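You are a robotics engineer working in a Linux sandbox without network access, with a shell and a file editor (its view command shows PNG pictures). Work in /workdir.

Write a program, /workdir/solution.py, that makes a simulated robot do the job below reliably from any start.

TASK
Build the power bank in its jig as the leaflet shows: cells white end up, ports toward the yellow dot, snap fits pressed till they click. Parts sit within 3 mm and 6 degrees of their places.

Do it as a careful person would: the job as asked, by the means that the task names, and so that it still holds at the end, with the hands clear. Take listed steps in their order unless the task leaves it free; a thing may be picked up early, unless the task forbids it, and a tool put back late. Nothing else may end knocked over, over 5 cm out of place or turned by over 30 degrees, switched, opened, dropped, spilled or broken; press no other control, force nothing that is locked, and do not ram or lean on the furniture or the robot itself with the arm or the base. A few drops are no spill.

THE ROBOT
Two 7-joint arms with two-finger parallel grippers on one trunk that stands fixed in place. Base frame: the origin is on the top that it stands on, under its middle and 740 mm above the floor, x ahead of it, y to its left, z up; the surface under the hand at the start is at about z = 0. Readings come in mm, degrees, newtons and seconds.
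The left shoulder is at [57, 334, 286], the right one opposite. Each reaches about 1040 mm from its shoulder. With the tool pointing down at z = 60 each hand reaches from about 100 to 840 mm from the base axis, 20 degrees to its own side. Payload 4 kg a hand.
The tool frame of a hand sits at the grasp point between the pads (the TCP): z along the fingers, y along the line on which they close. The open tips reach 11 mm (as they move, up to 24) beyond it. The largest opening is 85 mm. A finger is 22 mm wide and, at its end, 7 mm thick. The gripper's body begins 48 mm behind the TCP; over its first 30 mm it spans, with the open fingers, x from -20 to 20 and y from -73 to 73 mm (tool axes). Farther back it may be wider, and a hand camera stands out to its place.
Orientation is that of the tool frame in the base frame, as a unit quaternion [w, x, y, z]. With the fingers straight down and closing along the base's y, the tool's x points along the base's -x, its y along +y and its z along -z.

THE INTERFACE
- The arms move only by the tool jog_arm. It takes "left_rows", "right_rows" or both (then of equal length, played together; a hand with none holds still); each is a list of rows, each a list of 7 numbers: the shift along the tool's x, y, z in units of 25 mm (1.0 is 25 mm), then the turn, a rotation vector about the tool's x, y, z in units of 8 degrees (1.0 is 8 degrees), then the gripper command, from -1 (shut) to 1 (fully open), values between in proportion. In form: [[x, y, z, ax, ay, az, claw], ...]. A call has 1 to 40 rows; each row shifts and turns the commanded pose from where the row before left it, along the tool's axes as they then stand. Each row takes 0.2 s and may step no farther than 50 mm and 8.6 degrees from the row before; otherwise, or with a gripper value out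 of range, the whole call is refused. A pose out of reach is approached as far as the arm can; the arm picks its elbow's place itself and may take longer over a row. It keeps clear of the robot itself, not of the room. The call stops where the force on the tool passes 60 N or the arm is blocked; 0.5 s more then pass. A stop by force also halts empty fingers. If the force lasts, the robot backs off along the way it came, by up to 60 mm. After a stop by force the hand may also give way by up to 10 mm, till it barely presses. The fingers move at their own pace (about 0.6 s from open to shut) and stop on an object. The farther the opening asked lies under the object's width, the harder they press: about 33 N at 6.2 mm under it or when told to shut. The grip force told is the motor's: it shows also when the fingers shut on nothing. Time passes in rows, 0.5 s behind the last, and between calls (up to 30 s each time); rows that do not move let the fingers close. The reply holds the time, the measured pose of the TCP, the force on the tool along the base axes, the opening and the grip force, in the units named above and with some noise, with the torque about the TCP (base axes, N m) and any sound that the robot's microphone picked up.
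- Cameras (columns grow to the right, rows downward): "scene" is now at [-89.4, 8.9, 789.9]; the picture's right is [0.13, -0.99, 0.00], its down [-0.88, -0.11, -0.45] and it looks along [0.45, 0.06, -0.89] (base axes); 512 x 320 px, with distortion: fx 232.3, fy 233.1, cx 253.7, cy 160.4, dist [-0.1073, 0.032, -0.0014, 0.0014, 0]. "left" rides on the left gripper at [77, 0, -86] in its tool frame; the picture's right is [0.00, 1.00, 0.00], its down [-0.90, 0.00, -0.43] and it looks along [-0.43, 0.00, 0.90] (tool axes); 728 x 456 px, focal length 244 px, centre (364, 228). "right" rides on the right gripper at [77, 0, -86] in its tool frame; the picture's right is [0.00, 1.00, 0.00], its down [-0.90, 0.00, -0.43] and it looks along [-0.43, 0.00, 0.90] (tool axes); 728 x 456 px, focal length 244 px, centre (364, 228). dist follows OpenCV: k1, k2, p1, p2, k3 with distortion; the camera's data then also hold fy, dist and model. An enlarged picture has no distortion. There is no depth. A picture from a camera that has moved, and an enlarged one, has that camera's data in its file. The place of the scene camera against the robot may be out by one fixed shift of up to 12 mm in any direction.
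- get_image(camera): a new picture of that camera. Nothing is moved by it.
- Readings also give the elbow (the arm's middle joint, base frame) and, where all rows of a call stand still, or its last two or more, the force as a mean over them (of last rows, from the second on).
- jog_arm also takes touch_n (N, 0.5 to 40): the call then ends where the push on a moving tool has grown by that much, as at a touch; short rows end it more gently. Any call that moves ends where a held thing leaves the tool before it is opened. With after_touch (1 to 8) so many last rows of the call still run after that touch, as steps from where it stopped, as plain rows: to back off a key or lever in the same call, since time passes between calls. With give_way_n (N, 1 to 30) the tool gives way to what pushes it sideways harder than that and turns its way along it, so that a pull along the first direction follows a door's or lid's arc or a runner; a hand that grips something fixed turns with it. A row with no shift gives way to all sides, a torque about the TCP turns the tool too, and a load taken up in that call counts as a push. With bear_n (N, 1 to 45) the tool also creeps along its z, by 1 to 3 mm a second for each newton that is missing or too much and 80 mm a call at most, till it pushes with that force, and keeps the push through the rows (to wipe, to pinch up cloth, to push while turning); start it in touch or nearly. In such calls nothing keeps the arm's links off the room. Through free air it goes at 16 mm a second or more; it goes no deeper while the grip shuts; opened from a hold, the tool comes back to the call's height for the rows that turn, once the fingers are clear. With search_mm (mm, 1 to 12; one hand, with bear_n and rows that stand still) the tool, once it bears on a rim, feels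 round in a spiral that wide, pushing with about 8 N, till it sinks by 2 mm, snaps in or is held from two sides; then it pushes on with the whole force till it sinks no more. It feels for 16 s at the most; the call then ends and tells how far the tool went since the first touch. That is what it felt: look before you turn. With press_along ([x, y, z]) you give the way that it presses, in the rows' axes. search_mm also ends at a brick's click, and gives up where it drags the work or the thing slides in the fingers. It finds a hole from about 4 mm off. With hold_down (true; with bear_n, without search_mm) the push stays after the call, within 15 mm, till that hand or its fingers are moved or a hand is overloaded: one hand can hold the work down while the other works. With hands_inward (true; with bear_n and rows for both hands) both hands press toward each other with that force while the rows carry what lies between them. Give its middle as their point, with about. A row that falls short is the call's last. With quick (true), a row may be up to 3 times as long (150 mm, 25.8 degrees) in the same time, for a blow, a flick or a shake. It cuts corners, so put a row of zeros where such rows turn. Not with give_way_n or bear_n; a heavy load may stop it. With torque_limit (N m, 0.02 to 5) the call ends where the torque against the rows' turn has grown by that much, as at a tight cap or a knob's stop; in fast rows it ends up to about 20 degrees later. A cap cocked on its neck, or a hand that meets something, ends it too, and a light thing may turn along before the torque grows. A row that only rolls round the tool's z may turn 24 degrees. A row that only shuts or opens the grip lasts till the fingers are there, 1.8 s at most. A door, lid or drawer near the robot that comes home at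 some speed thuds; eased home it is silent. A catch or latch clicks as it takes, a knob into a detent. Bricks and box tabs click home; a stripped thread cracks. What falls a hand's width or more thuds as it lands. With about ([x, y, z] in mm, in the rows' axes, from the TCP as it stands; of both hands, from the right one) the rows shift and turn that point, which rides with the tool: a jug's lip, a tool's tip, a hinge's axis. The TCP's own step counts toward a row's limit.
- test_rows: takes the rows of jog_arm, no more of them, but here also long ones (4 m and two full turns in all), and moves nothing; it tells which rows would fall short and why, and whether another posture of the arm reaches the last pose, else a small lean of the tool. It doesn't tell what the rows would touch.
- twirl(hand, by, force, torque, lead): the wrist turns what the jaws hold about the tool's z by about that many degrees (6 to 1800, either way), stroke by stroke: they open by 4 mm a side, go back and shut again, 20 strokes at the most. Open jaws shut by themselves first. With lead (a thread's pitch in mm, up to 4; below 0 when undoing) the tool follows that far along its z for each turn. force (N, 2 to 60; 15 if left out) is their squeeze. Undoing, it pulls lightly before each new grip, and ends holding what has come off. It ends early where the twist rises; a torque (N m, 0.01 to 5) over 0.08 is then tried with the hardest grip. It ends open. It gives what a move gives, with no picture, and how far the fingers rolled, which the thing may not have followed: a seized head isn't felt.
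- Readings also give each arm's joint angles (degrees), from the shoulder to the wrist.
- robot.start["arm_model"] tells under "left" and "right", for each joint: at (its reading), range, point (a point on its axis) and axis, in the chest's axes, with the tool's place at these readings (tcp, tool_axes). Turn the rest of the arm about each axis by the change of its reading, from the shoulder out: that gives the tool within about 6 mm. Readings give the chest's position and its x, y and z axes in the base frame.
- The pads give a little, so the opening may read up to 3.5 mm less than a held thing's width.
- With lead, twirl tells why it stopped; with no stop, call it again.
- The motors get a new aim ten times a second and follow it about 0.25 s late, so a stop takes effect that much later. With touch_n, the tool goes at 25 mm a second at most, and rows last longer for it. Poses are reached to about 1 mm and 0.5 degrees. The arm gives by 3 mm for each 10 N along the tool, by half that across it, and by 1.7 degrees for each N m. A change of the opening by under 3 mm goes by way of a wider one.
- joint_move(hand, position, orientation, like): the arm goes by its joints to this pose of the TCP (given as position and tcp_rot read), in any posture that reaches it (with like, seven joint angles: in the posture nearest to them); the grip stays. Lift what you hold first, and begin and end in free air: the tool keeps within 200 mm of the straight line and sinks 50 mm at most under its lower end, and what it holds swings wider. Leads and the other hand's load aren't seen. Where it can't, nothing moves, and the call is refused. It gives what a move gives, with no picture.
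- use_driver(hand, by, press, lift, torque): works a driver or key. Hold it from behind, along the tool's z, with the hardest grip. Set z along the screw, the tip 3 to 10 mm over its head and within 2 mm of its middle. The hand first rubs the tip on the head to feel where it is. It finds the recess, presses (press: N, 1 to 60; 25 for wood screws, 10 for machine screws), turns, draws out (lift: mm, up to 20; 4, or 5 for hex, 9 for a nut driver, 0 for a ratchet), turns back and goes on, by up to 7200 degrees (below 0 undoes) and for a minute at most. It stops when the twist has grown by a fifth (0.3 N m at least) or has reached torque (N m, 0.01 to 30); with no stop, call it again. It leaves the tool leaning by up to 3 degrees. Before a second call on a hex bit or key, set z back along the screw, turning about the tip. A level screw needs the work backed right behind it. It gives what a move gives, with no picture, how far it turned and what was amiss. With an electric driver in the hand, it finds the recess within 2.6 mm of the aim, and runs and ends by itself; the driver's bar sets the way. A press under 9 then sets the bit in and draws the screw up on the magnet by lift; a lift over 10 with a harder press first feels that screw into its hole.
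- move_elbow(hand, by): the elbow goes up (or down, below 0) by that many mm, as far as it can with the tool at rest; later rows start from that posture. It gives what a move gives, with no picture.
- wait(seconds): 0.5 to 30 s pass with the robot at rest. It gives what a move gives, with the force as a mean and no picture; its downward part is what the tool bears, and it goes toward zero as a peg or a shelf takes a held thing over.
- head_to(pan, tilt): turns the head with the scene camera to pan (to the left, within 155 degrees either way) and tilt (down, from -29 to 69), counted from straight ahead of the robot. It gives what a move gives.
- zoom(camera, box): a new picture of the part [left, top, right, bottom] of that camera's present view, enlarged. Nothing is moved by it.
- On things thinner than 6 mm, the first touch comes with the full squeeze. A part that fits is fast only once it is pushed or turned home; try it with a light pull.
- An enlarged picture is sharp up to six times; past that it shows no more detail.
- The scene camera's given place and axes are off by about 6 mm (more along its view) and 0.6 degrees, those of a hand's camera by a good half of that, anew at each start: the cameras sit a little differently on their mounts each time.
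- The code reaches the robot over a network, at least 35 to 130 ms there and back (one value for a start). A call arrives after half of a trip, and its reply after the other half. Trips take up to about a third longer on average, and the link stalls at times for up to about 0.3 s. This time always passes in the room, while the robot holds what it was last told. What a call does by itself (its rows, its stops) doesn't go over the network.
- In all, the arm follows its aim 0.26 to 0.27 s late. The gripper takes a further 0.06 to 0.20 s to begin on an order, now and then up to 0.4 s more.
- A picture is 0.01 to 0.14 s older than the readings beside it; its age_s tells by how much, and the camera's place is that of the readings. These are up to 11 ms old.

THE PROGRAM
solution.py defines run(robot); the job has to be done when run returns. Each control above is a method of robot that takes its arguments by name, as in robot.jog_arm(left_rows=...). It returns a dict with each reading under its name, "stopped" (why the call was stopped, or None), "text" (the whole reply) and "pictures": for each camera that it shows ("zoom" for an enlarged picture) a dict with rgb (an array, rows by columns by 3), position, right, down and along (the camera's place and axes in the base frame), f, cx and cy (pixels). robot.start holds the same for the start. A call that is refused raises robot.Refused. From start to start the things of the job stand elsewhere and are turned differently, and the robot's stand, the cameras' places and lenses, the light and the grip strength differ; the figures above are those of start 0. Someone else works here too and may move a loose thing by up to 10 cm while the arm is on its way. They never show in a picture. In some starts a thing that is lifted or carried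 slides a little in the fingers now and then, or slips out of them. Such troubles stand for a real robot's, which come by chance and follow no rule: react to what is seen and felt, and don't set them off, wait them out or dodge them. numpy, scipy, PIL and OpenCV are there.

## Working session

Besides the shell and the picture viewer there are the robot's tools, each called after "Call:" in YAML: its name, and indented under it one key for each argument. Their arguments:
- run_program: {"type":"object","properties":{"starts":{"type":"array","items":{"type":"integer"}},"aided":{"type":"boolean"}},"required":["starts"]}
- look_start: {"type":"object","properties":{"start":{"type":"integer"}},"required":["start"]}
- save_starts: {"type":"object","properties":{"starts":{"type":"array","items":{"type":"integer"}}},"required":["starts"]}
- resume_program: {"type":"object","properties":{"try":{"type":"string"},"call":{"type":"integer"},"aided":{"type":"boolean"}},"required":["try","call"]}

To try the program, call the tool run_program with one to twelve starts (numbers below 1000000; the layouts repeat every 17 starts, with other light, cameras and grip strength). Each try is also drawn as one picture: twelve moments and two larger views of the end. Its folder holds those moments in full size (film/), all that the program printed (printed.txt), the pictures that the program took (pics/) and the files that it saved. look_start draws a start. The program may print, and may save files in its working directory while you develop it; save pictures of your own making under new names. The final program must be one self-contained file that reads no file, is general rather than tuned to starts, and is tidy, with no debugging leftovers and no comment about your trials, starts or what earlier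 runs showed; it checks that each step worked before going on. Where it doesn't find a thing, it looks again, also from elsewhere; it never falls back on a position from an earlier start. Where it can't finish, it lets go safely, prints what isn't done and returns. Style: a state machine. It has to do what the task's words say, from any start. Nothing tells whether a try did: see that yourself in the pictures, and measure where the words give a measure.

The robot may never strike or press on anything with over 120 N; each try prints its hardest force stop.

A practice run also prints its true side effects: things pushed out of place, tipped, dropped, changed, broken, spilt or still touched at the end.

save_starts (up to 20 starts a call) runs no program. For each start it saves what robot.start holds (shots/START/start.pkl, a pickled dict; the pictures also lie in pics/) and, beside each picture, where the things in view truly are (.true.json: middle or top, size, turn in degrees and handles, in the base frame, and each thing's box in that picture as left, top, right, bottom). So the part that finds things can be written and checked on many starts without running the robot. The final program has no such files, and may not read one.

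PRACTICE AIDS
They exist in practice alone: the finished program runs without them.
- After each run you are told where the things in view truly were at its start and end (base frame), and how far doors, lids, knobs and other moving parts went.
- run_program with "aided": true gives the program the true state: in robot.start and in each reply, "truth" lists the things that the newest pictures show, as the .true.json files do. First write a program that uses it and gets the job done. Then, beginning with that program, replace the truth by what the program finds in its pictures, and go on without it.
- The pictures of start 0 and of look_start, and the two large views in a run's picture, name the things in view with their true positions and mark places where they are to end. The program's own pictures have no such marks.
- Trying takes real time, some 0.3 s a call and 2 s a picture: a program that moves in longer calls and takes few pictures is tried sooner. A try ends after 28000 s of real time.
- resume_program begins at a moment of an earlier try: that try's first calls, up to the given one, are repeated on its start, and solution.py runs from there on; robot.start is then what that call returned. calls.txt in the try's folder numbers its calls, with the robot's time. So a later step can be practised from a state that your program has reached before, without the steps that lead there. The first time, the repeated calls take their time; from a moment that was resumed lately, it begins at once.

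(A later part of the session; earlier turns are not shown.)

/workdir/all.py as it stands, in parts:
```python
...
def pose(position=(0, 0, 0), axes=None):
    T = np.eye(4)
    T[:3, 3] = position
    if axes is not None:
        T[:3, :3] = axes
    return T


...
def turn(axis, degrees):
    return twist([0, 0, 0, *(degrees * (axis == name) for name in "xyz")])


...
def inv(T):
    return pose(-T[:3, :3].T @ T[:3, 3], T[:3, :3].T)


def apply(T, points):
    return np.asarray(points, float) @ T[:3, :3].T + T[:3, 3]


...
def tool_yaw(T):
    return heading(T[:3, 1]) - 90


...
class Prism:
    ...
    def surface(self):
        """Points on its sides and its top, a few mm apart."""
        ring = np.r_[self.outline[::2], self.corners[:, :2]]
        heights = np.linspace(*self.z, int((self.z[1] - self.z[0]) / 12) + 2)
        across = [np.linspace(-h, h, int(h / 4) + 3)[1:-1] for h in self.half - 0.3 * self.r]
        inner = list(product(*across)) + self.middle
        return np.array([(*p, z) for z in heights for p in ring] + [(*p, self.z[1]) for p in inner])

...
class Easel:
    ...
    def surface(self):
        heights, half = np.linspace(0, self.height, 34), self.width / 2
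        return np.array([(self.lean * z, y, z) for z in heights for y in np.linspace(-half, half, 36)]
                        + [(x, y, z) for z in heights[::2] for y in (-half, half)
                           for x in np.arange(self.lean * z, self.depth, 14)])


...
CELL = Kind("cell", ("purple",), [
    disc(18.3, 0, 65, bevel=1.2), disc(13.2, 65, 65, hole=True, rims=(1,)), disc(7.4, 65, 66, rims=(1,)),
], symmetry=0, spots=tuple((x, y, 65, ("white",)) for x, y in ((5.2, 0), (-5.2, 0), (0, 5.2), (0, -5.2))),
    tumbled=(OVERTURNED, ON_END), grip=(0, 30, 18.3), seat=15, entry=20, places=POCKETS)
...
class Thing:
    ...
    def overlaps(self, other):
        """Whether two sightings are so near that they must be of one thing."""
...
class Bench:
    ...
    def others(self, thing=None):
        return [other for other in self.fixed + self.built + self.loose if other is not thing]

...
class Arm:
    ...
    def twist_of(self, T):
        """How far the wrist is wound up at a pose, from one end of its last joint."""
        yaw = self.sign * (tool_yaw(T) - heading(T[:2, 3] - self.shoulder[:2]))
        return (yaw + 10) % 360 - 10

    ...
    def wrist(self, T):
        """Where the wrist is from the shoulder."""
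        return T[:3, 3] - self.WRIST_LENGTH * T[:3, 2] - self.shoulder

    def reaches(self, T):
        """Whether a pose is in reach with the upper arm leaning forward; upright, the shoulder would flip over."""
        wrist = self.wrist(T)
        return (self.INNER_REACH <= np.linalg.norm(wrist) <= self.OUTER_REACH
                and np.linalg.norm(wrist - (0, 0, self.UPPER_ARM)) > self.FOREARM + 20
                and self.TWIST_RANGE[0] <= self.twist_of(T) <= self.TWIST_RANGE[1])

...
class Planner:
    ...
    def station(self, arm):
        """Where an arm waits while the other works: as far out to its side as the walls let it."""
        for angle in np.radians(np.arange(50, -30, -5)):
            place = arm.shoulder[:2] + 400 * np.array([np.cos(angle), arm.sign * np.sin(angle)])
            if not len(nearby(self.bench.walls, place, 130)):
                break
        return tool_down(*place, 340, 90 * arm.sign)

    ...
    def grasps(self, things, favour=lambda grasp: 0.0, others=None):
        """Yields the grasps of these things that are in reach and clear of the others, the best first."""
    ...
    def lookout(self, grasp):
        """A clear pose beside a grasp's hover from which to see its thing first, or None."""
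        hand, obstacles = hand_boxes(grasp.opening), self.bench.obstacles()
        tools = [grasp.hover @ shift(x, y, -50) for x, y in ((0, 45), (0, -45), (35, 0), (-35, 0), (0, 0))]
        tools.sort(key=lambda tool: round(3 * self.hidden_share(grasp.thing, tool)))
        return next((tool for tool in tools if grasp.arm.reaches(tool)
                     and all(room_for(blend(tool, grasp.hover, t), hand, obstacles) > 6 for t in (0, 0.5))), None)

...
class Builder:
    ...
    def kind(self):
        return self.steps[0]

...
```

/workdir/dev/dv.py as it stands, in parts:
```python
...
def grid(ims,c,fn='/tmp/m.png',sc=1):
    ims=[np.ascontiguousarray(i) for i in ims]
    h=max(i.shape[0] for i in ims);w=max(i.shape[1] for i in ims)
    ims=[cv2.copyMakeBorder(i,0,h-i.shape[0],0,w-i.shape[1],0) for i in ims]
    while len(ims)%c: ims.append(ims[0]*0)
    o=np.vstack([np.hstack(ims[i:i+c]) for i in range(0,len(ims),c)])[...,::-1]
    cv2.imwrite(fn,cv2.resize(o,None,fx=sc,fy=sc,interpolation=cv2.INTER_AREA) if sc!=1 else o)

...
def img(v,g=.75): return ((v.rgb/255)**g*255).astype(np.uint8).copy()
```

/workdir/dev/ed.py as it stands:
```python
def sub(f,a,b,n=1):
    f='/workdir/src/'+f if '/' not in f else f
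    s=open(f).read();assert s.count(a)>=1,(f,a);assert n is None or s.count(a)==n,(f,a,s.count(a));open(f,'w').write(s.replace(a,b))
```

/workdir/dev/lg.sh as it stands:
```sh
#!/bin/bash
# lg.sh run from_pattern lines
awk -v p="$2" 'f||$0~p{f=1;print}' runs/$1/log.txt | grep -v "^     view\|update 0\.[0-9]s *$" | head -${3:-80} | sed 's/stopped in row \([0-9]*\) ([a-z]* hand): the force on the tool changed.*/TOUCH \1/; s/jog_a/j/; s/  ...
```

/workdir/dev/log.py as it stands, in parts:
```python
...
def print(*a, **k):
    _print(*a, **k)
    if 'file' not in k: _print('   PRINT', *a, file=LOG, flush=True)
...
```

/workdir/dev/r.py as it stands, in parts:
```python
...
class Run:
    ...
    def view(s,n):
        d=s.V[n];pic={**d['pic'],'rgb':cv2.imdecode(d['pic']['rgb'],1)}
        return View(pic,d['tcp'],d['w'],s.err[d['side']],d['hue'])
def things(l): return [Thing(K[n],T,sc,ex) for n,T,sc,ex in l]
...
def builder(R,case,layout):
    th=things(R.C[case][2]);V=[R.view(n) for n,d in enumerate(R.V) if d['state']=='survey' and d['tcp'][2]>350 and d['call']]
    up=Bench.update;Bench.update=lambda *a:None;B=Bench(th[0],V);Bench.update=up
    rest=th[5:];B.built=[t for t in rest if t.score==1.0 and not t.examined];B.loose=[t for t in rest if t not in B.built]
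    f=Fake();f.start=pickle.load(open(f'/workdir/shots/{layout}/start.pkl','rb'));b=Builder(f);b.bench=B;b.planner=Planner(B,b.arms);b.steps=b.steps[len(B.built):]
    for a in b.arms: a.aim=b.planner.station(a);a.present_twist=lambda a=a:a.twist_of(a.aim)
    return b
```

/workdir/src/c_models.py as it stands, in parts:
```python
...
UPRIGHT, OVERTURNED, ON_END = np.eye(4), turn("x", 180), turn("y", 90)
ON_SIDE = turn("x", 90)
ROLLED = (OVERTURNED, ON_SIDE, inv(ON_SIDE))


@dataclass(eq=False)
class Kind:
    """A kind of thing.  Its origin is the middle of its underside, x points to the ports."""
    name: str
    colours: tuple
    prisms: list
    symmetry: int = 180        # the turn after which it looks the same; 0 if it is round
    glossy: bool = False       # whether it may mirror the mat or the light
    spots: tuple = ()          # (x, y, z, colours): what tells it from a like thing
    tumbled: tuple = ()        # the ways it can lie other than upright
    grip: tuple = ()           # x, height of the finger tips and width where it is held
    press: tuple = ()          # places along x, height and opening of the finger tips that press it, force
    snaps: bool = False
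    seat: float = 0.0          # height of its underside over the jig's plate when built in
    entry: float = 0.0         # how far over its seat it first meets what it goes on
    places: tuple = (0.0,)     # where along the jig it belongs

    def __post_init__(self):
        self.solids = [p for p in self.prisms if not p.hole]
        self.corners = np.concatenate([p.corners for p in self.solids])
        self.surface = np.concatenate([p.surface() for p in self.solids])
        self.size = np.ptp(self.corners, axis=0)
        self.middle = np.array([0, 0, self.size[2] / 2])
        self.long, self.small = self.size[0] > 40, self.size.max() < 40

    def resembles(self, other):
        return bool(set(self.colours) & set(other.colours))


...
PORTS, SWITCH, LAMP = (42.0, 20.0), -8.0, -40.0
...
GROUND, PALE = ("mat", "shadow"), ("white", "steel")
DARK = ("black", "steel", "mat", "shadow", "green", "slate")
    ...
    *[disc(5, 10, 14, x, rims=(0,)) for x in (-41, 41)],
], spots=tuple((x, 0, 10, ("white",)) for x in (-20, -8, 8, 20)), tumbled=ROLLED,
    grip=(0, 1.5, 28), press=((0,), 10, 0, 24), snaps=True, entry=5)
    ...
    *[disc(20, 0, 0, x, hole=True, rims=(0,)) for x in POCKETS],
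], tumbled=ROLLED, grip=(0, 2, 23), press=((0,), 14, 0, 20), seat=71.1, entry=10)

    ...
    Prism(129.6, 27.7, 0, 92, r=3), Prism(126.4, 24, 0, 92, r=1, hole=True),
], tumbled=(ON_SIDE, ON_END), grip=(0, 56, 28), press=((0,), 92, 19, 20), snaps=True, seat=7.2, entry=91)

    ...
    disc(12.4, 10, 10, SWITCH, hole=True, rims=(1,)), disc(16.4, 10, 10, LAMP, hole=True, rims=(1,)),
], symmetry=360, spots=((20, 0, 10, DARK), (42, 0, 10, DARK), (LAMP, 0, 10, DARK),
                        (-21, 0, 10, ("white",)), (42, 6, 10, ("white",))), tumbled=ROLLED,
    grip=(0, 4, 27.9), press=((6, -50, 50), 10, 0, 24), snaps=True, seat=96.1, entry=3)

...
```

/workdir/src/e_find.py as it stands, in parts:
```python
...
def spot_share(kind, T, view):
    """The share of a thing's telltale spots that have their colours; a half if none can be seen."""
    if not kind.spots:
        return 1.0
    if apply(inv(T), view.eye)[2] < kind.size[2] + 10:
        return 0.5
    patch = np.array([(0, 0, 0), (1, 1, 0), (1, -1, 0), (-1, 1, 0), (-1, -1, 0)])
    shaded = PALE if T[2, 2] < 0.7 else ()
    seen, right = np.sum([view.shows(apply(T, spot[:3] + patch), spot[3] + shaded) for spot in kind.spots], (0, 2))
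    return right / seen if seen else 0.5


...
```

```bash
cd /workdir; cat > dev/x.py <<'E'
from r import *
ims=[]
for run,lay in (('021_start44',44),('021_start45',45),('021_start42',42),('021_start49',49)):
    R=Run(run)
    n=[i for i,c in enumerate(R.C) if c[0]=='update'][3]
    b=builder(R,n,lay);B=b.bench
    im=np.full((400,720,3),255,np.uint8)
    def P(p,c,r=1):
        for q in np.atleast_2d(p): cv2.circle(im,(int(360-q[1]/3),int(350-q[0]/3)),r,c,-1)
    for y in range(-1000,1001,200): cv2.line(im,(int(360-y/3),0),(int(360-y/3),400),(220,220,220))
    P(B.walls[B.walls[:,2]==0],(0,0,0))
    for t in B.others(): P(t.surface[::5],(0,120,255),0)
    for a in b.arms: P(b.planner.station(a)[:3,3],(255,0,0),4)
    ims.append(im)
grid(ims,2)
E
timeout 300 python3 dev/x.py
```

```text
(no output)
```

View /tmp/m.png

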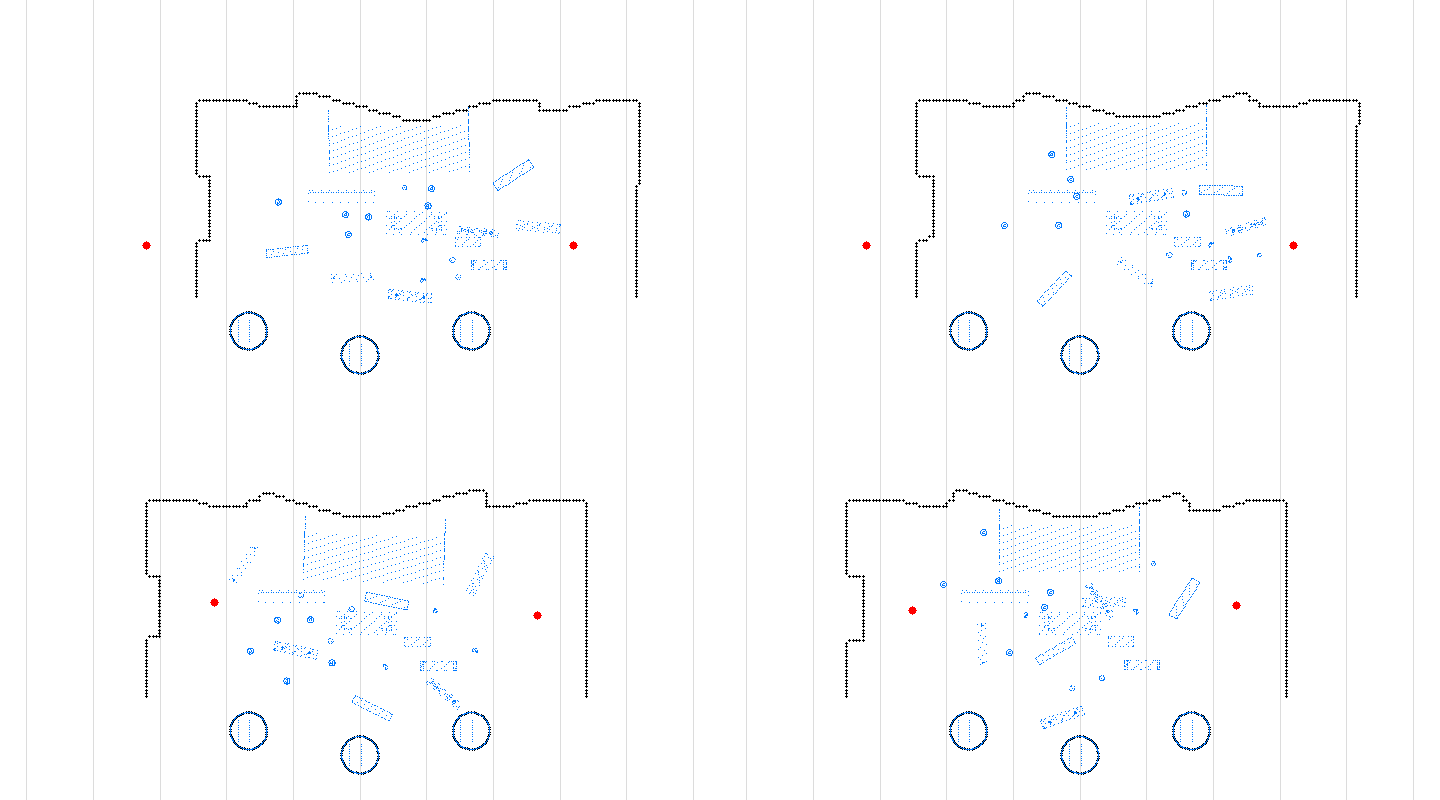

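```bash
cd /workdir; sed -n '583,640p' runs/021_start44/log.txt | grep -v "^     view" | cut -c1-260; cat > dev/x.py <<'E'
from r import *
R=Run('021_start44')
b=builder(R,35,44);B=b.bench
for case in (34,36,38,40):
    t=things(R.C[case][4])[0];B.loose=[x for x in B.loose if not(x.kind is CELL and x.overlaps(t))]+[t]
    print(case,t.middle,t.pose[:3,2])
    for g in islice(b.planner.grasps([t]),4):
        print('  ',g.arm.side,g.tool[:3,3],'yaw %.0f lean %.0f det %d cost %.0f'%(tool_yaw(g.tool),np.degrees(np.arcsin(g.tool[2,0])),g.detours,g.cost),b.planner.lookout(g) is not None, g.arm.reaches(g.hover), np.linalg.norm(g.arm.wrist(g.tool)),g.arm.twist_of(g.tool))
E
timeout 300 python3 dev/x.py
```

```text
CARRY cell@11 t=818 real=1442 cpu=404
DETOUR cell@11 t=818 real=1442 cpu=404
     #355 823.3 r jog_a n=15  [340.7  76.6  47.6] w 17.8 F [-0.3  0.3  0.7]   ('E', [282.0, -132.0, 588.0], [43.0, 45.0, -20.0, 95.0, 21.0, 43.0, 6.0])
     #356 825.4 r jog_a n=19 {'touch_n': 2} [340.   76.1  40.6] w 17.8 F [-0.6  0.3  0.3]  stopped in row 8 (right hand): the force on the tool changed by as much as was asked; the commanded pose now lies on the row's line, as far along as the tool got 
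     #357 826.8 r jog_a n=2  [340.   76.1  40.6] w 27.2 F [ 0.4  0.1 -1.7]   
     #358 828.1 r jog_a n=4  [340.5  76.4  76.8] w 27.2 F [ 0.  -0.6 -0.1]   
CHOOSE cell@11 t=828 real=1455 cpu=406
     #360 831.5 r jog_a n=11  [363.  -27.5  88.2] w 29.9 F [-0.3 -0.2 -1.3]   ('E', [378.0, -436.0, 538.0], [-17.0, 54.0, -46.0, 140.0, 25.0, -26.0, 45.0])
     #361 833.7 r move_ n=0  [363.1 -27.3  87.9] w 29.9 F [ 0.4 -0.2  0.1]   ('E', [347.0, -319.0, 592.0], [3.0, 43.0, -17.0, 141.0, 54.0, -42.0, 12.0])
   grasp right cell [340.   75.    9.1] yaw -102.0 tilt 90.0 lvl 0.0 s 0.80 tool [335.98  56.09  24.77] yaw -102 lean 50 open 30 w 18.3 detours 1 cost 208
EXAMINE cell@11 t=834 real=1460 cpu=406
   update 0.9s   
     #364 836.8 r jog_a n=3  [326.3  20.6  54.1] w 29.9 F [-0.6  0.   0.3]   
     #365 837.6 r joint n=0  [327.1  19.2  56. ] w 29.9 F [ 0.   0.2 -0.1]   
   measure case 34 cell [340.   75.    9.1] yaw -102.0 tilt 90.0 lvl 0.0 s 0.80 -> cell [337.2  70.4   9.1] yaw 0.0 tilt 90.0 lvl 0.0 s 0.71 2.3s TRUE [337.0, 70.0, 9.0] yaw -14.0 tilt 90
CHOOSE cell@11 t=839 real=1469 cpu=409
     #369 844.7 r jog_a n=11  [379.1  59.7 132.1] w 29.9 F [-1.   0.1 -0.4]   ('E', [329.0, -211.0, 586.0], [25.0, 45.0, -45.0, 88.0, 34.0, 62.0, -1.0])
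     #370 846.8 r move_ n=0  [379.9  59.5 132.7] w 29.9 F [-0.3  0.1  0.2]   ('E', [241.0, -156.0, 622.0], [45.0, 37.0, -9.0, 89.0, 7.0, 55.0, 21.0])
   grasp right cell [337.2  70.4   9.1] yaw 0.0 tilt 90.0 lvl 0.0 s 0.80 tool [337.24  70.37  25.04] yaw -103 lean -0 open 30 w 18.3 detours 2 cost 390
EXAMINE cell@11 t=847 real=1477 cpu=410
   update 1.9s  
      + cell [365.1 -15.6   9.1] yaw 21.0 tilt 90.0 lvl 0.0 s 0.62 TRUE [364.0, -16.0, 9.0] yaw 110.0 tilt 90 
      - cell [364.  -16.5   9.1] yaw 0.0 tilt 90.0 lvl 0.0 s 0.58
     #373 850.9 r jog_a n=3  [338.7  71.6  82.5] w 29.9 F [-0.7 -0.9  0.4]   
   measure case 36 cell [337.2  70.4   9.1] yaw 0.0 tilt 90.0 lvl 0.0 s 0.80 -> cell [337.5  70.1   9.1] yaw 0.0 tilt 90.0 lvl 0.0 s 0.75 2.5s TRUE [337.0, 70.0, 9.0] yaw -14.0 tilt 90
CHOOSE cell@11 t=852 real=1488 cpu=414
     #377 858.8 r jog_a n=15  [326.3  27.4 125.2] w 78.1 F [-0.3 -0.4  0.1]   ('E', [162.0, -135.0, 643.0], [64.0, 31.0, 16.0, 102.0, -11.0, 48.0, -56.0])
   grasp right cell [337.5  70.1   9.1] yaw 0.0 tilt 90.0 lvl 0.0 s 0.80 tool [337.5   70.05  17.92] yaw -193 lean -0 open 78 w 66.0 detours 2 cost 399
EXAMINE cell@11 t=859 real=1495 cpu=415
   update 3.0s   
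     #380 864.0 r jog_a n=3  [337.1  72.   75.3] w 78.1 F [-0.3  0.8 -0.3]   
   measure case 38 cell [337.5  70.1   9.1] yaw 0.0 tilt 90.0 lvl 0.0 s 0.80 -> cell [337.7  69.2   9.1] yaw 0.0 tilt 90.0 lvl 0.0 s 0.70 1.7s TRUE [337.0, 70.0, 9.0] yaw -14.0 tilt 90
CHOOSE cell@11 t=865 real=1507 cpu=419
     #384 874.1 r jog_a n=28  [347.4 113.2 125.5] w 78.1 F [ 0.1 -0.2  1. ]   ('E', [288.0, -155.0, 591.0], [39.0, 44.0, -32.0, 84.0, 26.0, 60.0, 90.0])
   grasp right cell [337.7  69.2   9.1] yaw 0.0 tilt 90.0 lvl 0.0 s 0.80 tool [337.74  69.18  17.92] yaw -13 lean -0 open 78 w 66.0 detours 2 cost 399
EXAMINE cell@11 t=874 real=1516 cpu=420
   update 3.9s  
      + dust stopper [290.1   3.    7. ] yaw 0.0 tilt 0.0 lvl 0.0 s 0.81 
      - dust stopper [290.    0.    4.6] yaw -16.2 tilt 90.0 lvl 0.0 s 0.70
     #387 877.5 r jog_a n=3  [336.9  69.3  75.8] w 78.1 F [ 0.5 -1.   0.3]   
   measure case 40 cell [337.7  69.2   9.1] yaw 0.0 tilt 90.0 lvl 0.0 s 0.80 -> cell [336.7  69.9   9.1] yaw 0.0 tilt 90.0 lvl 0.0 s 0.70 1.9s TRUE [337.0, 70.0, 9.0] yaw -14.0 tilt 90
CHOOSE cell@11 t=879 real=1528 cpu=423
     #391 886.1 r jog_a n=21  [381.6 -57.5 132.2] w 30.3 F [ 0.  -0.7 -0.5]   ('E', [204.0, -200.0, 655.0], [44.0, 27.0, 6.0, 107.0, -4.0, 46.0, -15.0])
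   grasp right cell [365.1 -15.6   9.1] yaw 21.0 tilt 90.0 lvl 0.0 s 0.62 tool [365.1  -15.62  25.04] yaw -159 lean -0 open 30 w 18.3 detours 2 cost 407
EXAMINE cell@11 t=886 real=1535 cpu=424
   update 3.4s  
      + cell [363.  -16.    9.1] yaw -160.5 tilt 90.0 lvl 0.0 s 0.66 TRUE [364.0, -16.0, 9.0] yaw 110.0 tilt 90
      + dust stopper [294.8  -0.1   7.9] yaw -104.0 tilt 90.0 lvl 0.0 s 0.82 
      - cell [365.1 -15.6   9.1] yaw 21.0 tilt 90.0 lvl 0.0 s 0.62
34 [337.24  70.37   9.15] [0.23 0.97 0.  ]
   left [341.67  89.19  24.77] yaw 77 lean 50 det 1 cost 236 False True 344.97577873081354 117.45867291788558
   right [337.24  70.37  25.04] yaw -103 lean -0 det 2 cost 421 True True 494.3198217470315 158.49885018361954
   right [337.24  70.37  17.92] yaw -193 lean -0 det 2 cost 429 True True 493.6766539477916 248.49885018361954
   right [337.24  70.37  17.92] yaw -13 lean -0 det 2 cost 430 True True 493.6766539477915 68.49885018361952
36 [337.5   70.05   9.15] [0.23 0.97 0.  ]
   left [341.96  88.86  24.77] yaw 77 lean 50 det 1 cost 233 False True 345.6478143413103 117.37390942519335
   right [337.5   70.05  25.04] yaw -103 lean -0 det 2 cost 418 True True 494.2070637663814 158.54643536904354
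   right [337.5   70.05  17.92] yaw -193 lean -0 det 2 cost 426 True True 493.5637490311243 248.54643536904354
   right [337.5   70.05  17.92] yaw -13 lean -0 det 2 cost 427 True True 493.56374903112425 68.54643536904354
38 [337.74  69.18   9.15] [0.23 0.97 0.  ]
   left [342.11  88.01  24.77] yaw 77 lean 50 det 1 cost 237 False True 344.788423320761 117.71983261869393
   right [337.74  69.18  25.04] yaw -103 lean -0 det 2 cost 421 True True 493.63107257731883 158.20208356961842
   right [337.74  69.18  17.92] yaw -193 lean -0 det 2 cost 429 True True 492.9870062130489 248.20208356961842
   right [337.74  69.18  17.92] yaw -13 lean -0 det 2 cost 430 True True 492.98700621304886 68.20208356961842
40 [336.67  69.87   9.15] [0.23 0.97 0.  ]
   left [341.19  88.67  24.77] yaw 76 lean 50 det 1 cost 237 False True 345.6036899531658 117.29616779037579
   right [336.67  69.87  25.04] yaw -104 lean -0 det 2 cost 421 True True 493.5922418188161 158.79042867791432
   right [336.67  69.87  17.92] yaw -194 lean -0 det 2 cost 430 True True 492.94812471982806 248.7904286779143
   right [336.67  69.87  17.92] yaw -14 lean -0 det 2 cost 430 True True 492.948124719828 68.79042867791432
```

```bash
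cd /workdir; dev/lg.sh 021_start49 "DEV DROP charge" 60 170 | grep -v "^ #" ; grep -h "held case" runs/02*/log.txt runs/019*/log.txt | sed 's/.*held case [0-9]* //; s/ moved.*support/ /; s/ n .*//' | awk '{v=$NF; $NF=""; a[$0]=a[$0]" "v} END {for(k in a) print k":"a[k]}' | python3 -c "
import sys
for l in sys.stdin:
    k,v=l.split(':');v=sorted(map(float,v.split()));print(k,len(v),v[:7],v[len(v)//2])"
```

```text
DEV DROP charge board ('x', 85, 85)
 PRINT CARRY: DEV drop
SEARCH charge board@8 t=600
 update 2.7s 
 + charge board [617.6 447.6 6.5] yaw 118.5 s 0.98 TRUE [617.0, 447.0, 7.0] yaw -61.0 tilt 0 
CHOOSE charge board@8 t=606
 grasp left charge board [617.6 447.6 6.5] yaw 118.5 s 0.98 tool [602.83 474.87 28.27] yaw -242 lean -0 open 19 w 7.0 detours 0 cost -7
EXAMINE charge board@8 t=609
 measure case 41 charge board [617.6 447.6 6.5] yaw 118.5 s 0.98 -> charge board [617.3 447. 6.5] yaw 118.8 s 0.93 16.1s TRUE [617.0, 447.0, 7.0] yaw -61.0 tilt 0
 grasp left charge board [617.3 447. 6.5] yaw 118.8 s 0.93 tool [602.34 474.19 28.27] yaw -241 lean -0 open 19 w 7.0 detours 0 cost -44
TAKE charge board@8 t=613
CARRY charge board@8 t=628
 truly off [ 0.47 -0.45 -0.16] from grip [ 0.33 -0.45 2.61] tilt 4
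 held case 42 charge board moved [0.24 0.05 0.99] [-0. -3.28 -0.08] support 0.91 n 208 2.7s
 goal [379.88 30.07 97.2 ] tool z 126.31
INSERT charge board@8 t=634
ADVANCE charge board@8 t=643
CHOOSE torch reflector@7 t=643
 grasp left torch reflector [185. 24.3 5.5] lvl 0.0 s 0.73 tool [185.02 24.32 26.4 ] yaw 90 lean -0 open 27 w 14.8 detours 0 cost 8
EXAMINE torch reflector@7 t=646
 measure case 44 torch reflector [185. 24.3 5.5] lvl 0.0 s 0.73 -> torch reflector [186.4 23.6 5.5] lvl 0.0 s 0.69 1.1s TRUE [186.0, 24.0, 6.0] yaw -179.0 tilt 0
 grasp left torch reflector [186.4 23.6 5.5] lvl 0.0 s 0.80 tool [186.39 23.55 26.4 ] yaw 90 lean -0 open 27 w 14.8 detours 0 cost -36
TAKE torch reflector@7 t=650
CARRY torch reflector@7 t=659
 truly off [-1.71 0.34 0.8 ] from grip [-0.86 0.34 0.8 ] tilt 0
 held case 45 torch reflector moved [ 0.85 -0.01 0. ] [-0. -0. -0.] support 0.98 n 65 0.4s
 goal [379.93 -9.93 98.8 ] tool z 124.10
INSERT torch reflector@7 t=663
cell  85 [0.03, 0.65, 0.69, 0.77, 0.82, 0.84, 0.84] 0.97
torch reflector  11 [0.97, 0.98, 0.99, 0.99, 1.0, 1.0, 1.0] 1.0
red cell holder  11 [0.89, 0.91, 0.92, 0.92, 0.94, 0.95, 0.96] 0.95
button  5 [0.97, 1.0, 1.0, 1.0, 1.0] 1.0
dust stopper  12 [0.72, 0.77, 0.86, 0.9, 0.9, 0.93, 0.93] 0.93
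bottom cap  29 [0.43, 0.45, 0.47, 0.48, 0.51, 0.51, 0.55] 0.88
torch lens  8 [0.98, 1.0, 1.0, 1.0, 1.0, 1.0, 1.0] 1.0
sleeve  13 [0.71, 0.85, 0.85, 0.88, 0.89, 0.91, 0.92] 0.92
charge board  11 [0.78, 0.79, 0.81, 0.88, 0.88, 0.9, 0.91] 0.9
top cap  6 [0.93, 0.95, 0.96, 0.98, 0.98, 0.98] 0.98
black cell holder  13 [0.88, 0.89, 0.91, 0.91, 0.92, 0.93, 0.94] 0.94
```

```bash
cd /workdir; dev/lg.sh 021_start50 "DEV DROP bottom" 900 175 | grep -v "^ #\|update\|^ [+-] \(dust\|torch\|cell\|butt\|board\|stopp\)" | head -150
```

```text
DEV DROP bottom cap 0.8
 PRINT CARRY: DEV drop
INSPECT bottom cap@17 t=177
 measure case 8 bottom cap [380.1 30. 19. ] yaw 90.0 tilt 0.0 lvl 12.0 s 1.00 -> bottom cap [388.8 40. 20. ] yaw 50.4 tilt 179.1 lvl 12.3 s 0.24 18.0s TRUE [321.0, 34.0, 13.0]
SEARCH bottom cap@17 t=185
 + bottom cap [320.3 33.2 7. ] yaw 135.0 s 0.98 TRUE [321.0, 34.0, 13.0] yaw 136.0 tilt 171
CHOOSE bottom cap@17 t=196
 grasp right bottom cap [320.3 33.2 7. ] yaw 135.0 s 0.98 tool [308.32 45.22 26.1 ] yaw -45 lean 45 open 40 w 28.0 detours 0 cost 132
EXAMINE bottom cap@17 t=214
 measure case 11 bottom cap [320.3 33.2 7. ] yaw 135.0 s 0.98 -> bottom cap [319.7 35.9 18.7] yaw 136.3 tilt 9.3 lvl 1.1 s 0.71 5.9s TRUE [321.0, 34.0, 13.0] yaw 136.0 tilt 17
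 measure case 12 dust stopper [265.5 42.2 7. ] yaw 84.0 s 0.74 -> dust stopper [263.7 43.7 4.6] yaw -86.4 tilt 90.0 lvl 0.0 s 0.81 1.8s TRUE [264.0, 43.0, 5.0] yaw 94.0 tilt 9
CHOOSE bottom cap@17 t=225
 grasp right bottom cap [319.7 35.9 18.7] yaw 136.3 tilt 9.3 lvl 1.1 s 0.80 tool [339.41 17.81 41.51] yaw -44 lean -9 open 40 w 28.0 detours 0 cost 37
EXAMINE bottom cap@17 t=236
 measure case 14 bottom cap [319.7 35.9 18.7] yaw 136.3 tilt 9.3 lvl 1.1 s 0.80 -> bottom cap [320.5 35.1 19.3] yaw 136.4 tilt 8.3 lvl 2.8 s 0.72 6.0s TRUE [321.0, 34.0, 13.0]
 measure case 15 dust stopper [263.7 43.7 4.6] yaw -86.4 tilt 90.0 lvl 0.0 s 0.74 -> dust stopper [263.9 43.5 4.6] yaw -85.7 tilt 90.0 lvl 0.0 s 0.88 2.7s TRUE [264.0, 43.0, 5
 grasp right bottom cap [320.5 35.1 19.3] yaw 136.4 tilt 8.3 lvl 2.8 s 0.80 tool [340.69 16.97 41.5 ] yaw -44 lean -8 open 40 w 28.0 detours 0 cost -0
TAKE bottom cap@17 t=249
CARRY bottom cap@17 t=264
 truly off [-0.15 0.45 5.86] from grip [0.49 0.52 7.58] tilt 179
 held case 16 bottom cap moved [ 0.65 -0.13 1.35] [-0. -0.7 0.39] support 0.55 n 232 1.5s
 goal [380.08 30.03 12. ] tool z 36.84
INSERT bottom cap@17 t=268
 PRINT INSERT: the bottom cap stops 5.6 mm short of its seat
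CARRY bottom cap@17 t=297
 truly off [-0.96 0.53 5.59] from grip [-0.89 0.38 5.88] tilt 180
 held case 17 bottom cap moved [ 0.07 -0.06 0.25] [-0. -0.08 -0.17] support 0.51 n 228 1.4s
 goal [380.08 30.03 12. ] tool z 37.09
INSERT bottom cap@17 t=300
 PRINT INSERT: the bottom cap stops 5.3 mm short of its seat
CARRY bottom cap@17 t=328
DETOUR bottom cap@17 t=328
CHOOSE bottom cap@17 t=338
 grasp right bottom cap [ 540. -275. 7.] yaw 30.0 s 0.80 tool [ 514.02 -290. 25.29] yaw -150 lean -0 open 40 w 28.0 detours 0 cost -29
EXAMINE bottom cap@17 t=341
 measure case 19 bottom cap [ 540. -275. 7.] yaw 30.0 s 0.80 -> bottom cap [ 539.8 -275.1 7. ] yaw 30.1 tilt 180.0 lvl 0.0 s 0.59 6.0s TRUE [540.0, -275.0, 7.0] yaw 30.0 tilt 
 grasp right bottom cap [ 539.8 -275.1 7. ] yaw 30.1 tilt 180.0 lvl 0.0 s 0.80 tool [ 513.86 -290.16 24.48] yaw -150 lean -0 open 40 w 28.1 detours 3 cost 569
TAKE bottom cap@17 t=346
CARRY bottom cap@17 t=358
HAND_OVER bottom cap@17 t=358
 truly off [ 0.22 0.47 -1. ] from grip [0.34 0.35 1.17] tilt 90
 held case 20 bottom cap moved [ 0.14 -0.12 1.84] [ 0. -0.62 -0.02] support 0.89 n 102 1.4s
CARRY bottom cap@17 t=387
DETOUR bottom cap@17 t=387
CHOOSE bottom cap@17 t=400
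 grasp left bottom cap [515. 475. 7.] lvl 0.0 s 0.80 tool [515. 475. 25.29] yaw -180 lean -0 open 40 w 28.0 detours 0 cost -8
EXAMINE bottom cap@17 t=402
 measure case 22 bottom cap [515. 475. 7.] lvl 0.0 s 0.80 -> bottom cap [515.5 474.2 7. ] yaw 0.3 s 0.86 6.0s TRUE [515.0, 474.0, 7.0] yaw 0.0 tilt 0
 grasp left bottom cap [515.5 474.2 7. ] yaw 0.3 s 0.86 tool [515.5 474.22 25.29] yaw -180 lean -0 open 40 w 28.0 detours 0 cost -52
TAKE bottom cap@17 t=407
CARRY bottom cap@17 t=420
 PRINT CARRY: stopped in row 8 (left hand): the held thing left the tool; the commanded pose is now the measured one
SEARCH bottom cap@17 t=426
 + bottom cap [488.4 383.3 7. ] yaw 174.0 s 0.95 TRUE [487.0, 382.0, 7.0] yaw -7.0 tilt 159 
CHOOSE bottom cap@17 t=432
 grasp right bottom cap [ 20.6 140.2 7. ] yaw 16.5 s 0.72 tool [ 49.38 148.7 25.29] yaw -164 lean -0 open 40 w 28.0 detours 0 cost 70
EXAMINE bottom cap@17 t=445
 - bottom cap [ 20.6 140.2 7. ] yaw 16.5 s 0.72
 PRINT The bottom cap is not where it was seen.
CHOOSE bottom cap@17 t=449
 grasp left bottom cap [488.4 383.3 7. ] yaw 174.0 s 0.95 tool [488.4 383.32 25.29] yaw -186 lean -0 open 40 w 28.0 detours 0 cost 1096
EXAMINE bottom cap@17 t=464
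 measure case 27 bottom cap [488.4 383.3 7. ] yaw 174.0 s 0.95 -> bottom cap [486.9 383. 7. ] yaw 173.3 s 0.66 9.0s TRUE [487.0, 382.0, 7.0] yaw -7.0 tilt 159
 measure case 28 cell [510.4 340.2 33. ] lvl 0.0 s 0.91 -> cell [511.6 339.9 33. ] lvl 0.0 s 0.94 0.8s TRUE [511.0, 340.0, 33.0] yaw 13.0 tilt 0
CHOOSE bottom cap@17 t=469
 grasp left cell [511.6 339.9 33. ] lvl 0.0 s 0.91 tool [511.58 339.87 54.33] yaw -202 lean -0 open 30 w 18.3 detours 1 cost -15
EXAMINE bottom cap@17 t=480
 measure case 30 cell [511.6 339.9 33. ] lvl 0.0 s 0.91 -> cell [511.6 340.1 33. ] lvl 0.0 s 0.96 1.1s TRUE [511.0, 340.0, 33.0] yaw 13.0 tilt 0
 grasp left cell [511.6 340.1 33. ] lvl 0.0 s 0.96 tool [511.62 340.08 54.33] yaw -202 lean -0 open 30 w 18.3 detours 1 cost -58
TAKE bottom cap@17 t=486
CARRY bottom cap@17 t=497
DETOUR bottom cap@17 t=497
CHOOSE bottom cap@17 t=511
 grasp left bottom cap [486.9 383. 7. ] yaw 173.3 s 0.80 tool [510.4 380.25 27.6 ] yaw -187 lean 30 open 40 w 28.0 detours 0 cost 82
EXAMINE bottom cap@17 t=514
 measure case 32 bottom cap [486.9 383. 7. ] yaw 173.3 s 0.80 -> bottom cap [489.9 383. 7. ] yaw 173.4 s 0.65 6.3s TRUE [487.0, 382.0, 7.0] yaw -7.0 tilt 159
 grasp left bottom cap [489.9 383. 7. ] yaw 173.4 s 0.80 tool [513.39 380.27 27.6 ] yaw -187 lean 30 open 40 w 28.0 detours 0 cost 42
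TAKE bottom cap@17 t=518
CARRY bottom cap@17 t=531
 truly off [-3.76 2.01 5.09] from grip [-2.21 1.9 -1.25] tilt 160
 held case 33 bottom cap moved [ 1.59 -0.05 -6.45] [-0. 0.2 0.1] support 0.63 n 119 3.3s
 goal [380.08 30.03 12. ] tool z 33.16
DETOUR bottom cap@17 t=541
CHOOSE bottom cap@17 t=558
 grasp left bottom cap [590. 350. 7.] yaw 120.0 s 0.80 tool [590. 350. 25.29] yaw -60 lean -0 open 40 w 28.0 detours 0 cost 9
EXAMINE bottom cap@17 t=568
 measure case 35 bottom cap [590. 350. 7.] yaw 120.0 s 0.80 -> bottom cap [588.8 349.9 7. ] yaw 120.7 s 0.63 9.3s TRUE [588.0, 350.0, 7.0] yaw -59.0 tilt 159
 grasp left bottom cap [588.8 349.9 7. ] yaw 120.7 s 0.80 tool [588.76 349.9 25.29] yaw -59 lean -0 open 40 w 28.0 detours 0 cost -31
TAKE bottom cap@17 t=578
CARRY bottom cap@17 t=592
 truly off [ 0.28 -0.59 1.81] from grip [ 0.41 -1.36 -0.2 ] tilt 157
 held case 36 bottom cap moved [ 0.13 -0.77 -2.01] [-0. 0.22 -0.28] support 0.65 n 263 7.8s
 goal [380.08 30.03 12. ] tool z 34.70
DETOUR bottom cap@17 t=607
CHOOSE bottom cap@17 t=623
 grasp left bottom cap [440. 525. 7.] lvl 0.0 s 0.80 tool [440. 525. 25.29] yaw -180 lean -0 open 40 w 28.0 detours 0 cost -3
EXAMINE bottom cap@17 t=626
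 measure case 38 bottom cap [440. 525. 7.] lvl 0.0 s 0.80 -> bottom cap [440.1 525. 7. ] yaw -0.3 s 0.64 7.5s TRUE [441.0, 526.0, 7.0] yaw 180.0 tilt 159
 grasp left bottom cap [440.1 525. 7. ] yaw -0.3 s 0.80 tool [440.12 525.01 25.29] yaw -180 lean -0 open 40 w 28.0 detours 0 cost -43
TAKE bottom cap@17 t=630
CARRY bottom cap@17 t=644
 truly off [-2.85 -1.16 9.46] from grip [-0.04 -1. 0.1 ] tilt 158
 held case 39 bottom cap moved [ 2.87 0.16 -9.37] [ 0. -1.56 0.29] support 0.75 n 236 6.0s
 goal [380.08 30.03 12. ] tool z 27.75
DETOUR bottom cap@17 t=651
CHOOSE bottom cap@17 t=667
 grasp left bottom cap [490. 550. 7.] lvl 0.0 s 0.80 tool [490. 550. 25.29] yaw -180 lean -0 open 40 w 28.0 detours 0 cost -49
EXAMINE bottom cap@17 t=670
 measure case 41 bottom cap [490. 550. 7.] lvl 0.0 s 0.80 -> bottom cap [487.2 555.7 7. ] yaw 0.6 s 0.59 7.1s TRUE [488.0, 555.0, 7.0] yaw -179.0 tilt 180
 grasp left bottom cap [487.2 555.7 7. ] yaw 0.6 s 0.80 tool [487.19 555.74 25.29] yaw -179 lean -0 open 40 w 28.0 detours 0 cost -49
TAKE bottom cap@17 t=682
CARRY bottom cap@17 t=696
 held case 42 bottom cap moved [ 2.42 -0.24 -10.84] [-0. -0.91 -0.13] support 0.47 n 229 3.3s
 goal [380.08 30.03 12. ] tool z 36.80
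INSERT bottom cap@17 t=703
 PRINT INSERT: the bottom cap stops 20.2 mm short of its seat
CARRY bottom cap@17 t=708
 held case 43 bottom cap moved [ 1.69 0.61 -0.79] [-0. -0.02 0.11] support 0.43 n 250 4.2s
 goal [380.08 30.03 12. ] tool z 36.80
INSERT bottom cap@17 t=711
 PRINT INSERT: the bottom cap stops 20.1 mm short of its seat
CARRY bottom cap@17 t=717
 held case 44 bottom cap moved [ 2.67 -0.15 -10.73] [ 0. -1.27 -0.39] support 0.51 n 230 6.7s
 goal [380.08 30.03 12. ] tool z 26.01
DETOUR bottom cap@17 t=720
CHOOSE bottom cap@17 t=734
 grasp left bottom cap [440. 525. 7.] lvl 0.0 s 0.80 tool [470. 525. 25.29] yaw -180 lean -0 open 40 w 28.0 detours 0 cost 12
EXAMINE bottom cap@17 t=736
 measure case 46 bottom cap [440. 525. 7.] lvl 0.0 s 0.80 -> bottom cap [455.1 524.2 7. ] yaw -0.4 s 0.53 7.3s TRUE [460.0, 524.0, 7.0] yaw 179.0 tilt 180
 measure case 47 torch reflector [517.1 532.1 5.5] lvl 0.0 s 0.71 -> torch reflector [519.6 531. 9.4] yaw 0.3 tilt 90.0 lvl 2.0 s 0.51 1.9s TRUE [457.0, 36.0, 6.0] yaw -99.0 t
 grasp left bottom cap [455.1 524.2 7. ] yaw -0.4 s 0.80 tool [455.14 524.24 25.29] yaw -180 lean -0 open 40 w 28.0 detours 0 cost -44
TAKE bottom cap@17 t=745
CARRY bottom cap@17 t=760
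 truly off [ 4.03 0.4 18.06] from grip [4.59 0.34 0.3 ] tilt 179
 held case 48 bottom cap moved [ 0.57 -0.07 -17.76] [ 0. -0.23 -0.02] support 0.45 n 212 8.8s
 goal [380.08 30.03 12. ] tool z 37.10
INSERT bottom cap@17 t=767
PRESS bottom cap@17 t=779
 press home z 45.80 []
INSPECT bottom cap@17 t=797
 measure case 49 bottom cap [380.1 30. 19. ] yaw 90.0 tilt 0.0 lvl 12.0 s 1.00 -> bottom cap [378.6 26.2 26. ] yaw 90.0 tilt 5.9 lvl 16.4 s 0.66 8.9s TRUE [378.0, 29.0, 19.0] 
CHOOSE bottom cap@17 t=803
 grasp left bottom cap [378.6 26.2 26. ] yaw 90.0 tilt 5.9 lvl 16.4 s 0.80 tool [380.45 25.88 44.16] yaw -270 lean -1 open 40 w 28.0 detours 0 cost -46
EXAMINE bottom cap@17 t=814
 measure case 51 bottom cap [378.6 26.2 26. ] yaw 90.0 tilt 5.9 lvl 16.4 s 0.80 -> bottom cap [378.2 26.1 25.1] yaw 90.2 tilt 3.0 lvl 15.1 s 0.57 13.0s TRUE [378.0, 29.0, 19.0
 grasp left bottom cap [378.2 26.1 25.1] yaw 90.2 tilt 3.0 lvl 15.1 s 0.80 tool [377.55 25.38 43.34] yaw -270 lean -2 open 40 w 28.0 detours 0 cost -43
TAKE bottom cap@17 t=820
CARRY bottom cap@17 t=838
 truly off [-3.1 0.07 5.37] from grip [-2.5 -0.33 6.13] tilt 177
 held case 52 bottom cap moved [ 0.58 -0.4 0.75] [ 0. 1.14 -0. ] support 0.48 n 254 4.3s
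```

```bash
cd /workdir; cat > dev/x.py <<'E'
from r import *
R=Run('021_start50')
ims=[]
for c in (14,19,22,27,35,41):
    ims.append(img(R.view(R.C[c][1][-1]),1.3))
grid(ims,2)
E
timeout 300 python3 dev/x.py
```

```text
(no output)
```

View /tmp/m.png

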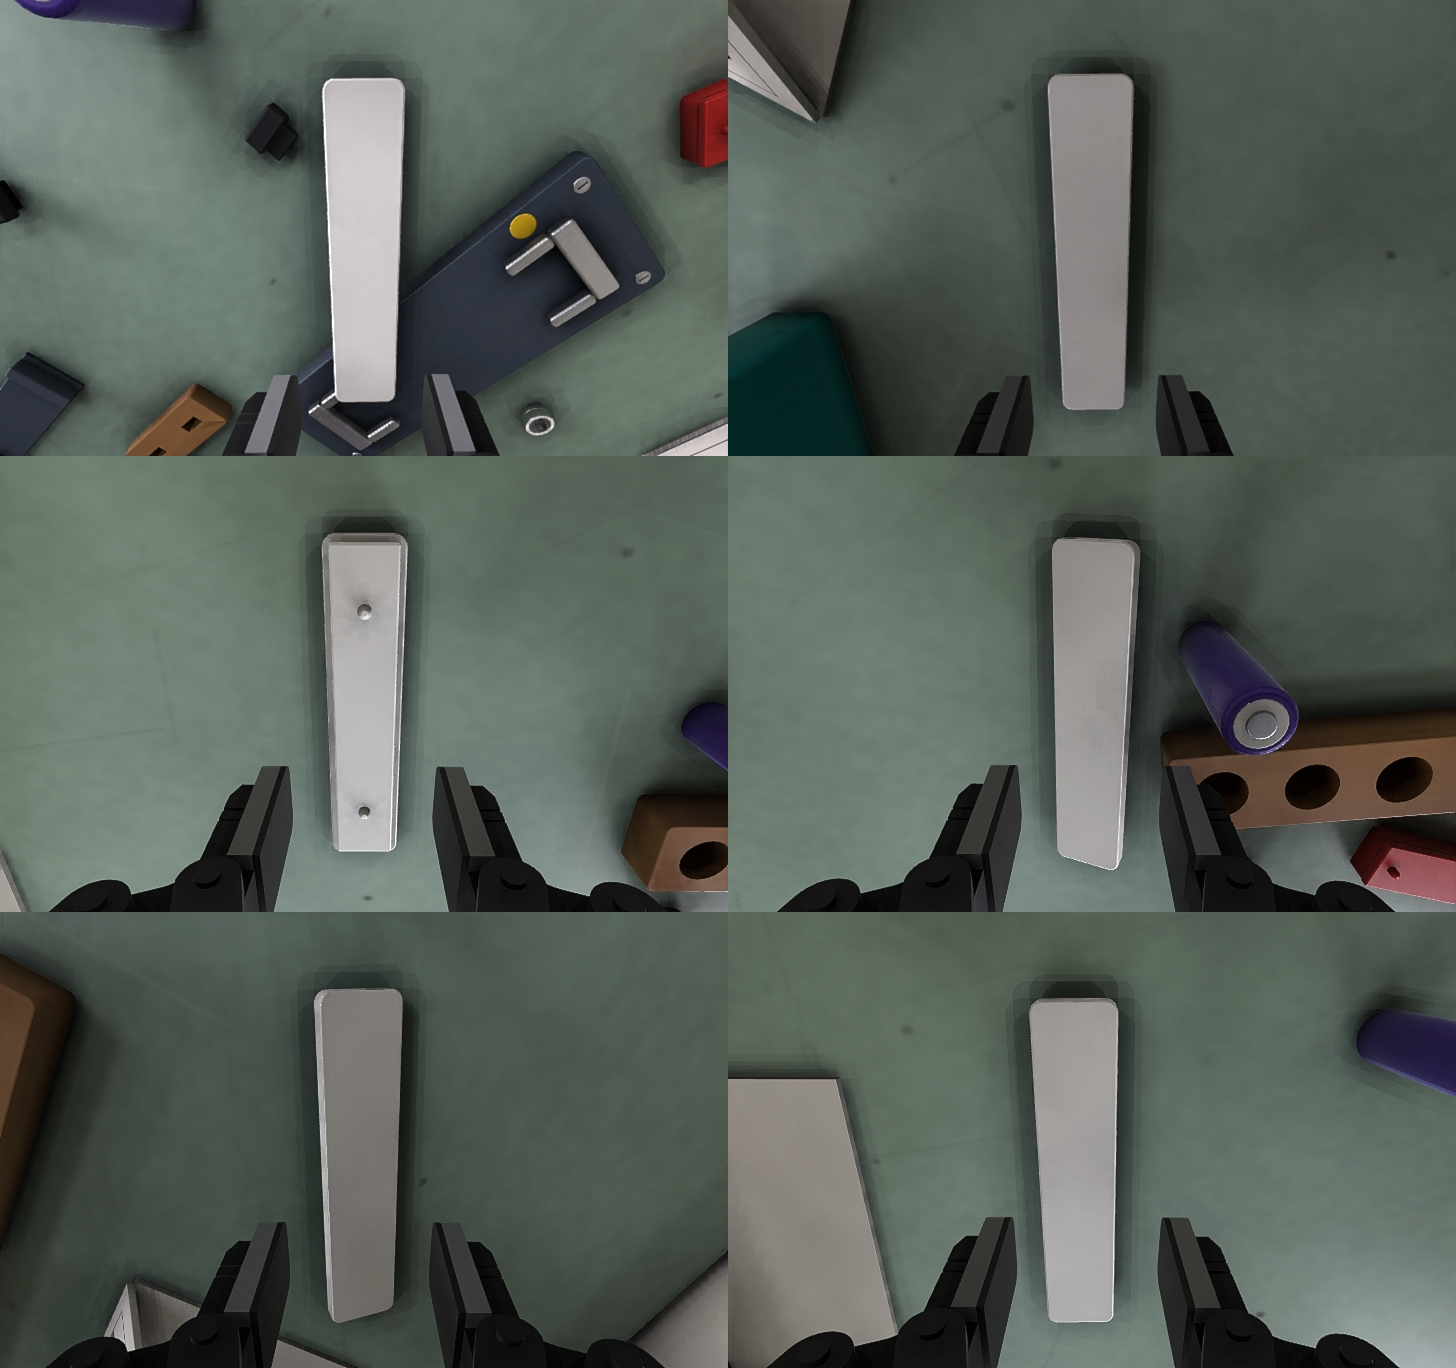

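```bash
cd /workdir; cp -r src dev/src_v2; cat > dev/fix.py <<'E'
from ed import sub
# models
sub('c_models.py','''ROLLED = (OVERTURNED, ON_SIDE, inv(ON_SIDE))
''','''ROLLED = (OVERTURNED, ON_SIDE, inv(ON_SIDE))
ON_PEGS = (turn("x", 159), turn("x", -159))
''')
sub('c_models.py','''], spots=tuple((x, 0, 10, ("white",)) for x in (-20, -8, 8, 20)), tumbled=ROLLED,''','''], spots=tuple((x, 0, z, PALE) for x in (-20, -8, 8, 20) for z in (0, 10)), tumbled=ON_PEGS + ROLLED,''')
sub('c_models.py','''], tumbled=ROLLED, grip=(0, 2, 23), press''','''], tumbled=ON_PEGS + ROLLED, grip=(0, 2, 23), press''')
sub('c_models.py','''], symmetry=360, spots=((20, 0, 10, DARK), (42, 0, 10, DARK), (LAMP, 0, 10, DARK),
                        (-21, 0, 10, ("white",)), (42, 6, 10, ("white",))), tumbled=ROLLED,
''','''], symmetry=360, tumbled=ROLLED,
    spots=tuple((x, y, z, colours) for z in (0, 10) for x, y, colours in
                ((20, 0, DARK), (42, 0, DARK), (LAMP, 0, DARK), (-21, 0, ("white",)), (42, 6, ("white",)))),
''')
sub('c_models.py','tumbled=(ON_SIDE, ON_END), grip=(0, 56','tumbled=(ON_SIDE,), grip=(0, 56')
sub('c_models.py','# (x, y, z, colours): what tells it from a like thing','# (x, y, z, colours) on its top or underside: what tells it from a like thing')
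sub('e_find.py','''    if apply(inv(T), view.eye)[2] < kind.size[2] + 10:
        return 0.5
''','''    height = apply(inv(T), view.eye)[2]
    spots = [spot for spot in kind.spots if (height > spot[2] + 10 if spot[2] else height < -10)]
    if not spots:
        return 0.5
''')
sub('e_find.py','for spot in kind.spots], (0, 2))','for spot in spots], (0, 2))')
E
(cd dev; python3 fix.py); grep -n "white" src/c_models.py | head
```

```text
142:GROUND, PALE = ("mat", "shadow"), ("white", "steel")
145:JIG = Kind("jig", ("slate", "steel", "white"), [
172:], symmetry=0, spots=tuple((x, y, 65, ("white",)) for x, y in ((5.2, 0), (-5.2, 0), (0, 5.2), (0, -5.2))),
203:                ((20, 0, DARK), (42, 0, DARK), (LAMP, 0, DARK), (-21, 0, ("white",)), (42, 6, ("white",)))),
```

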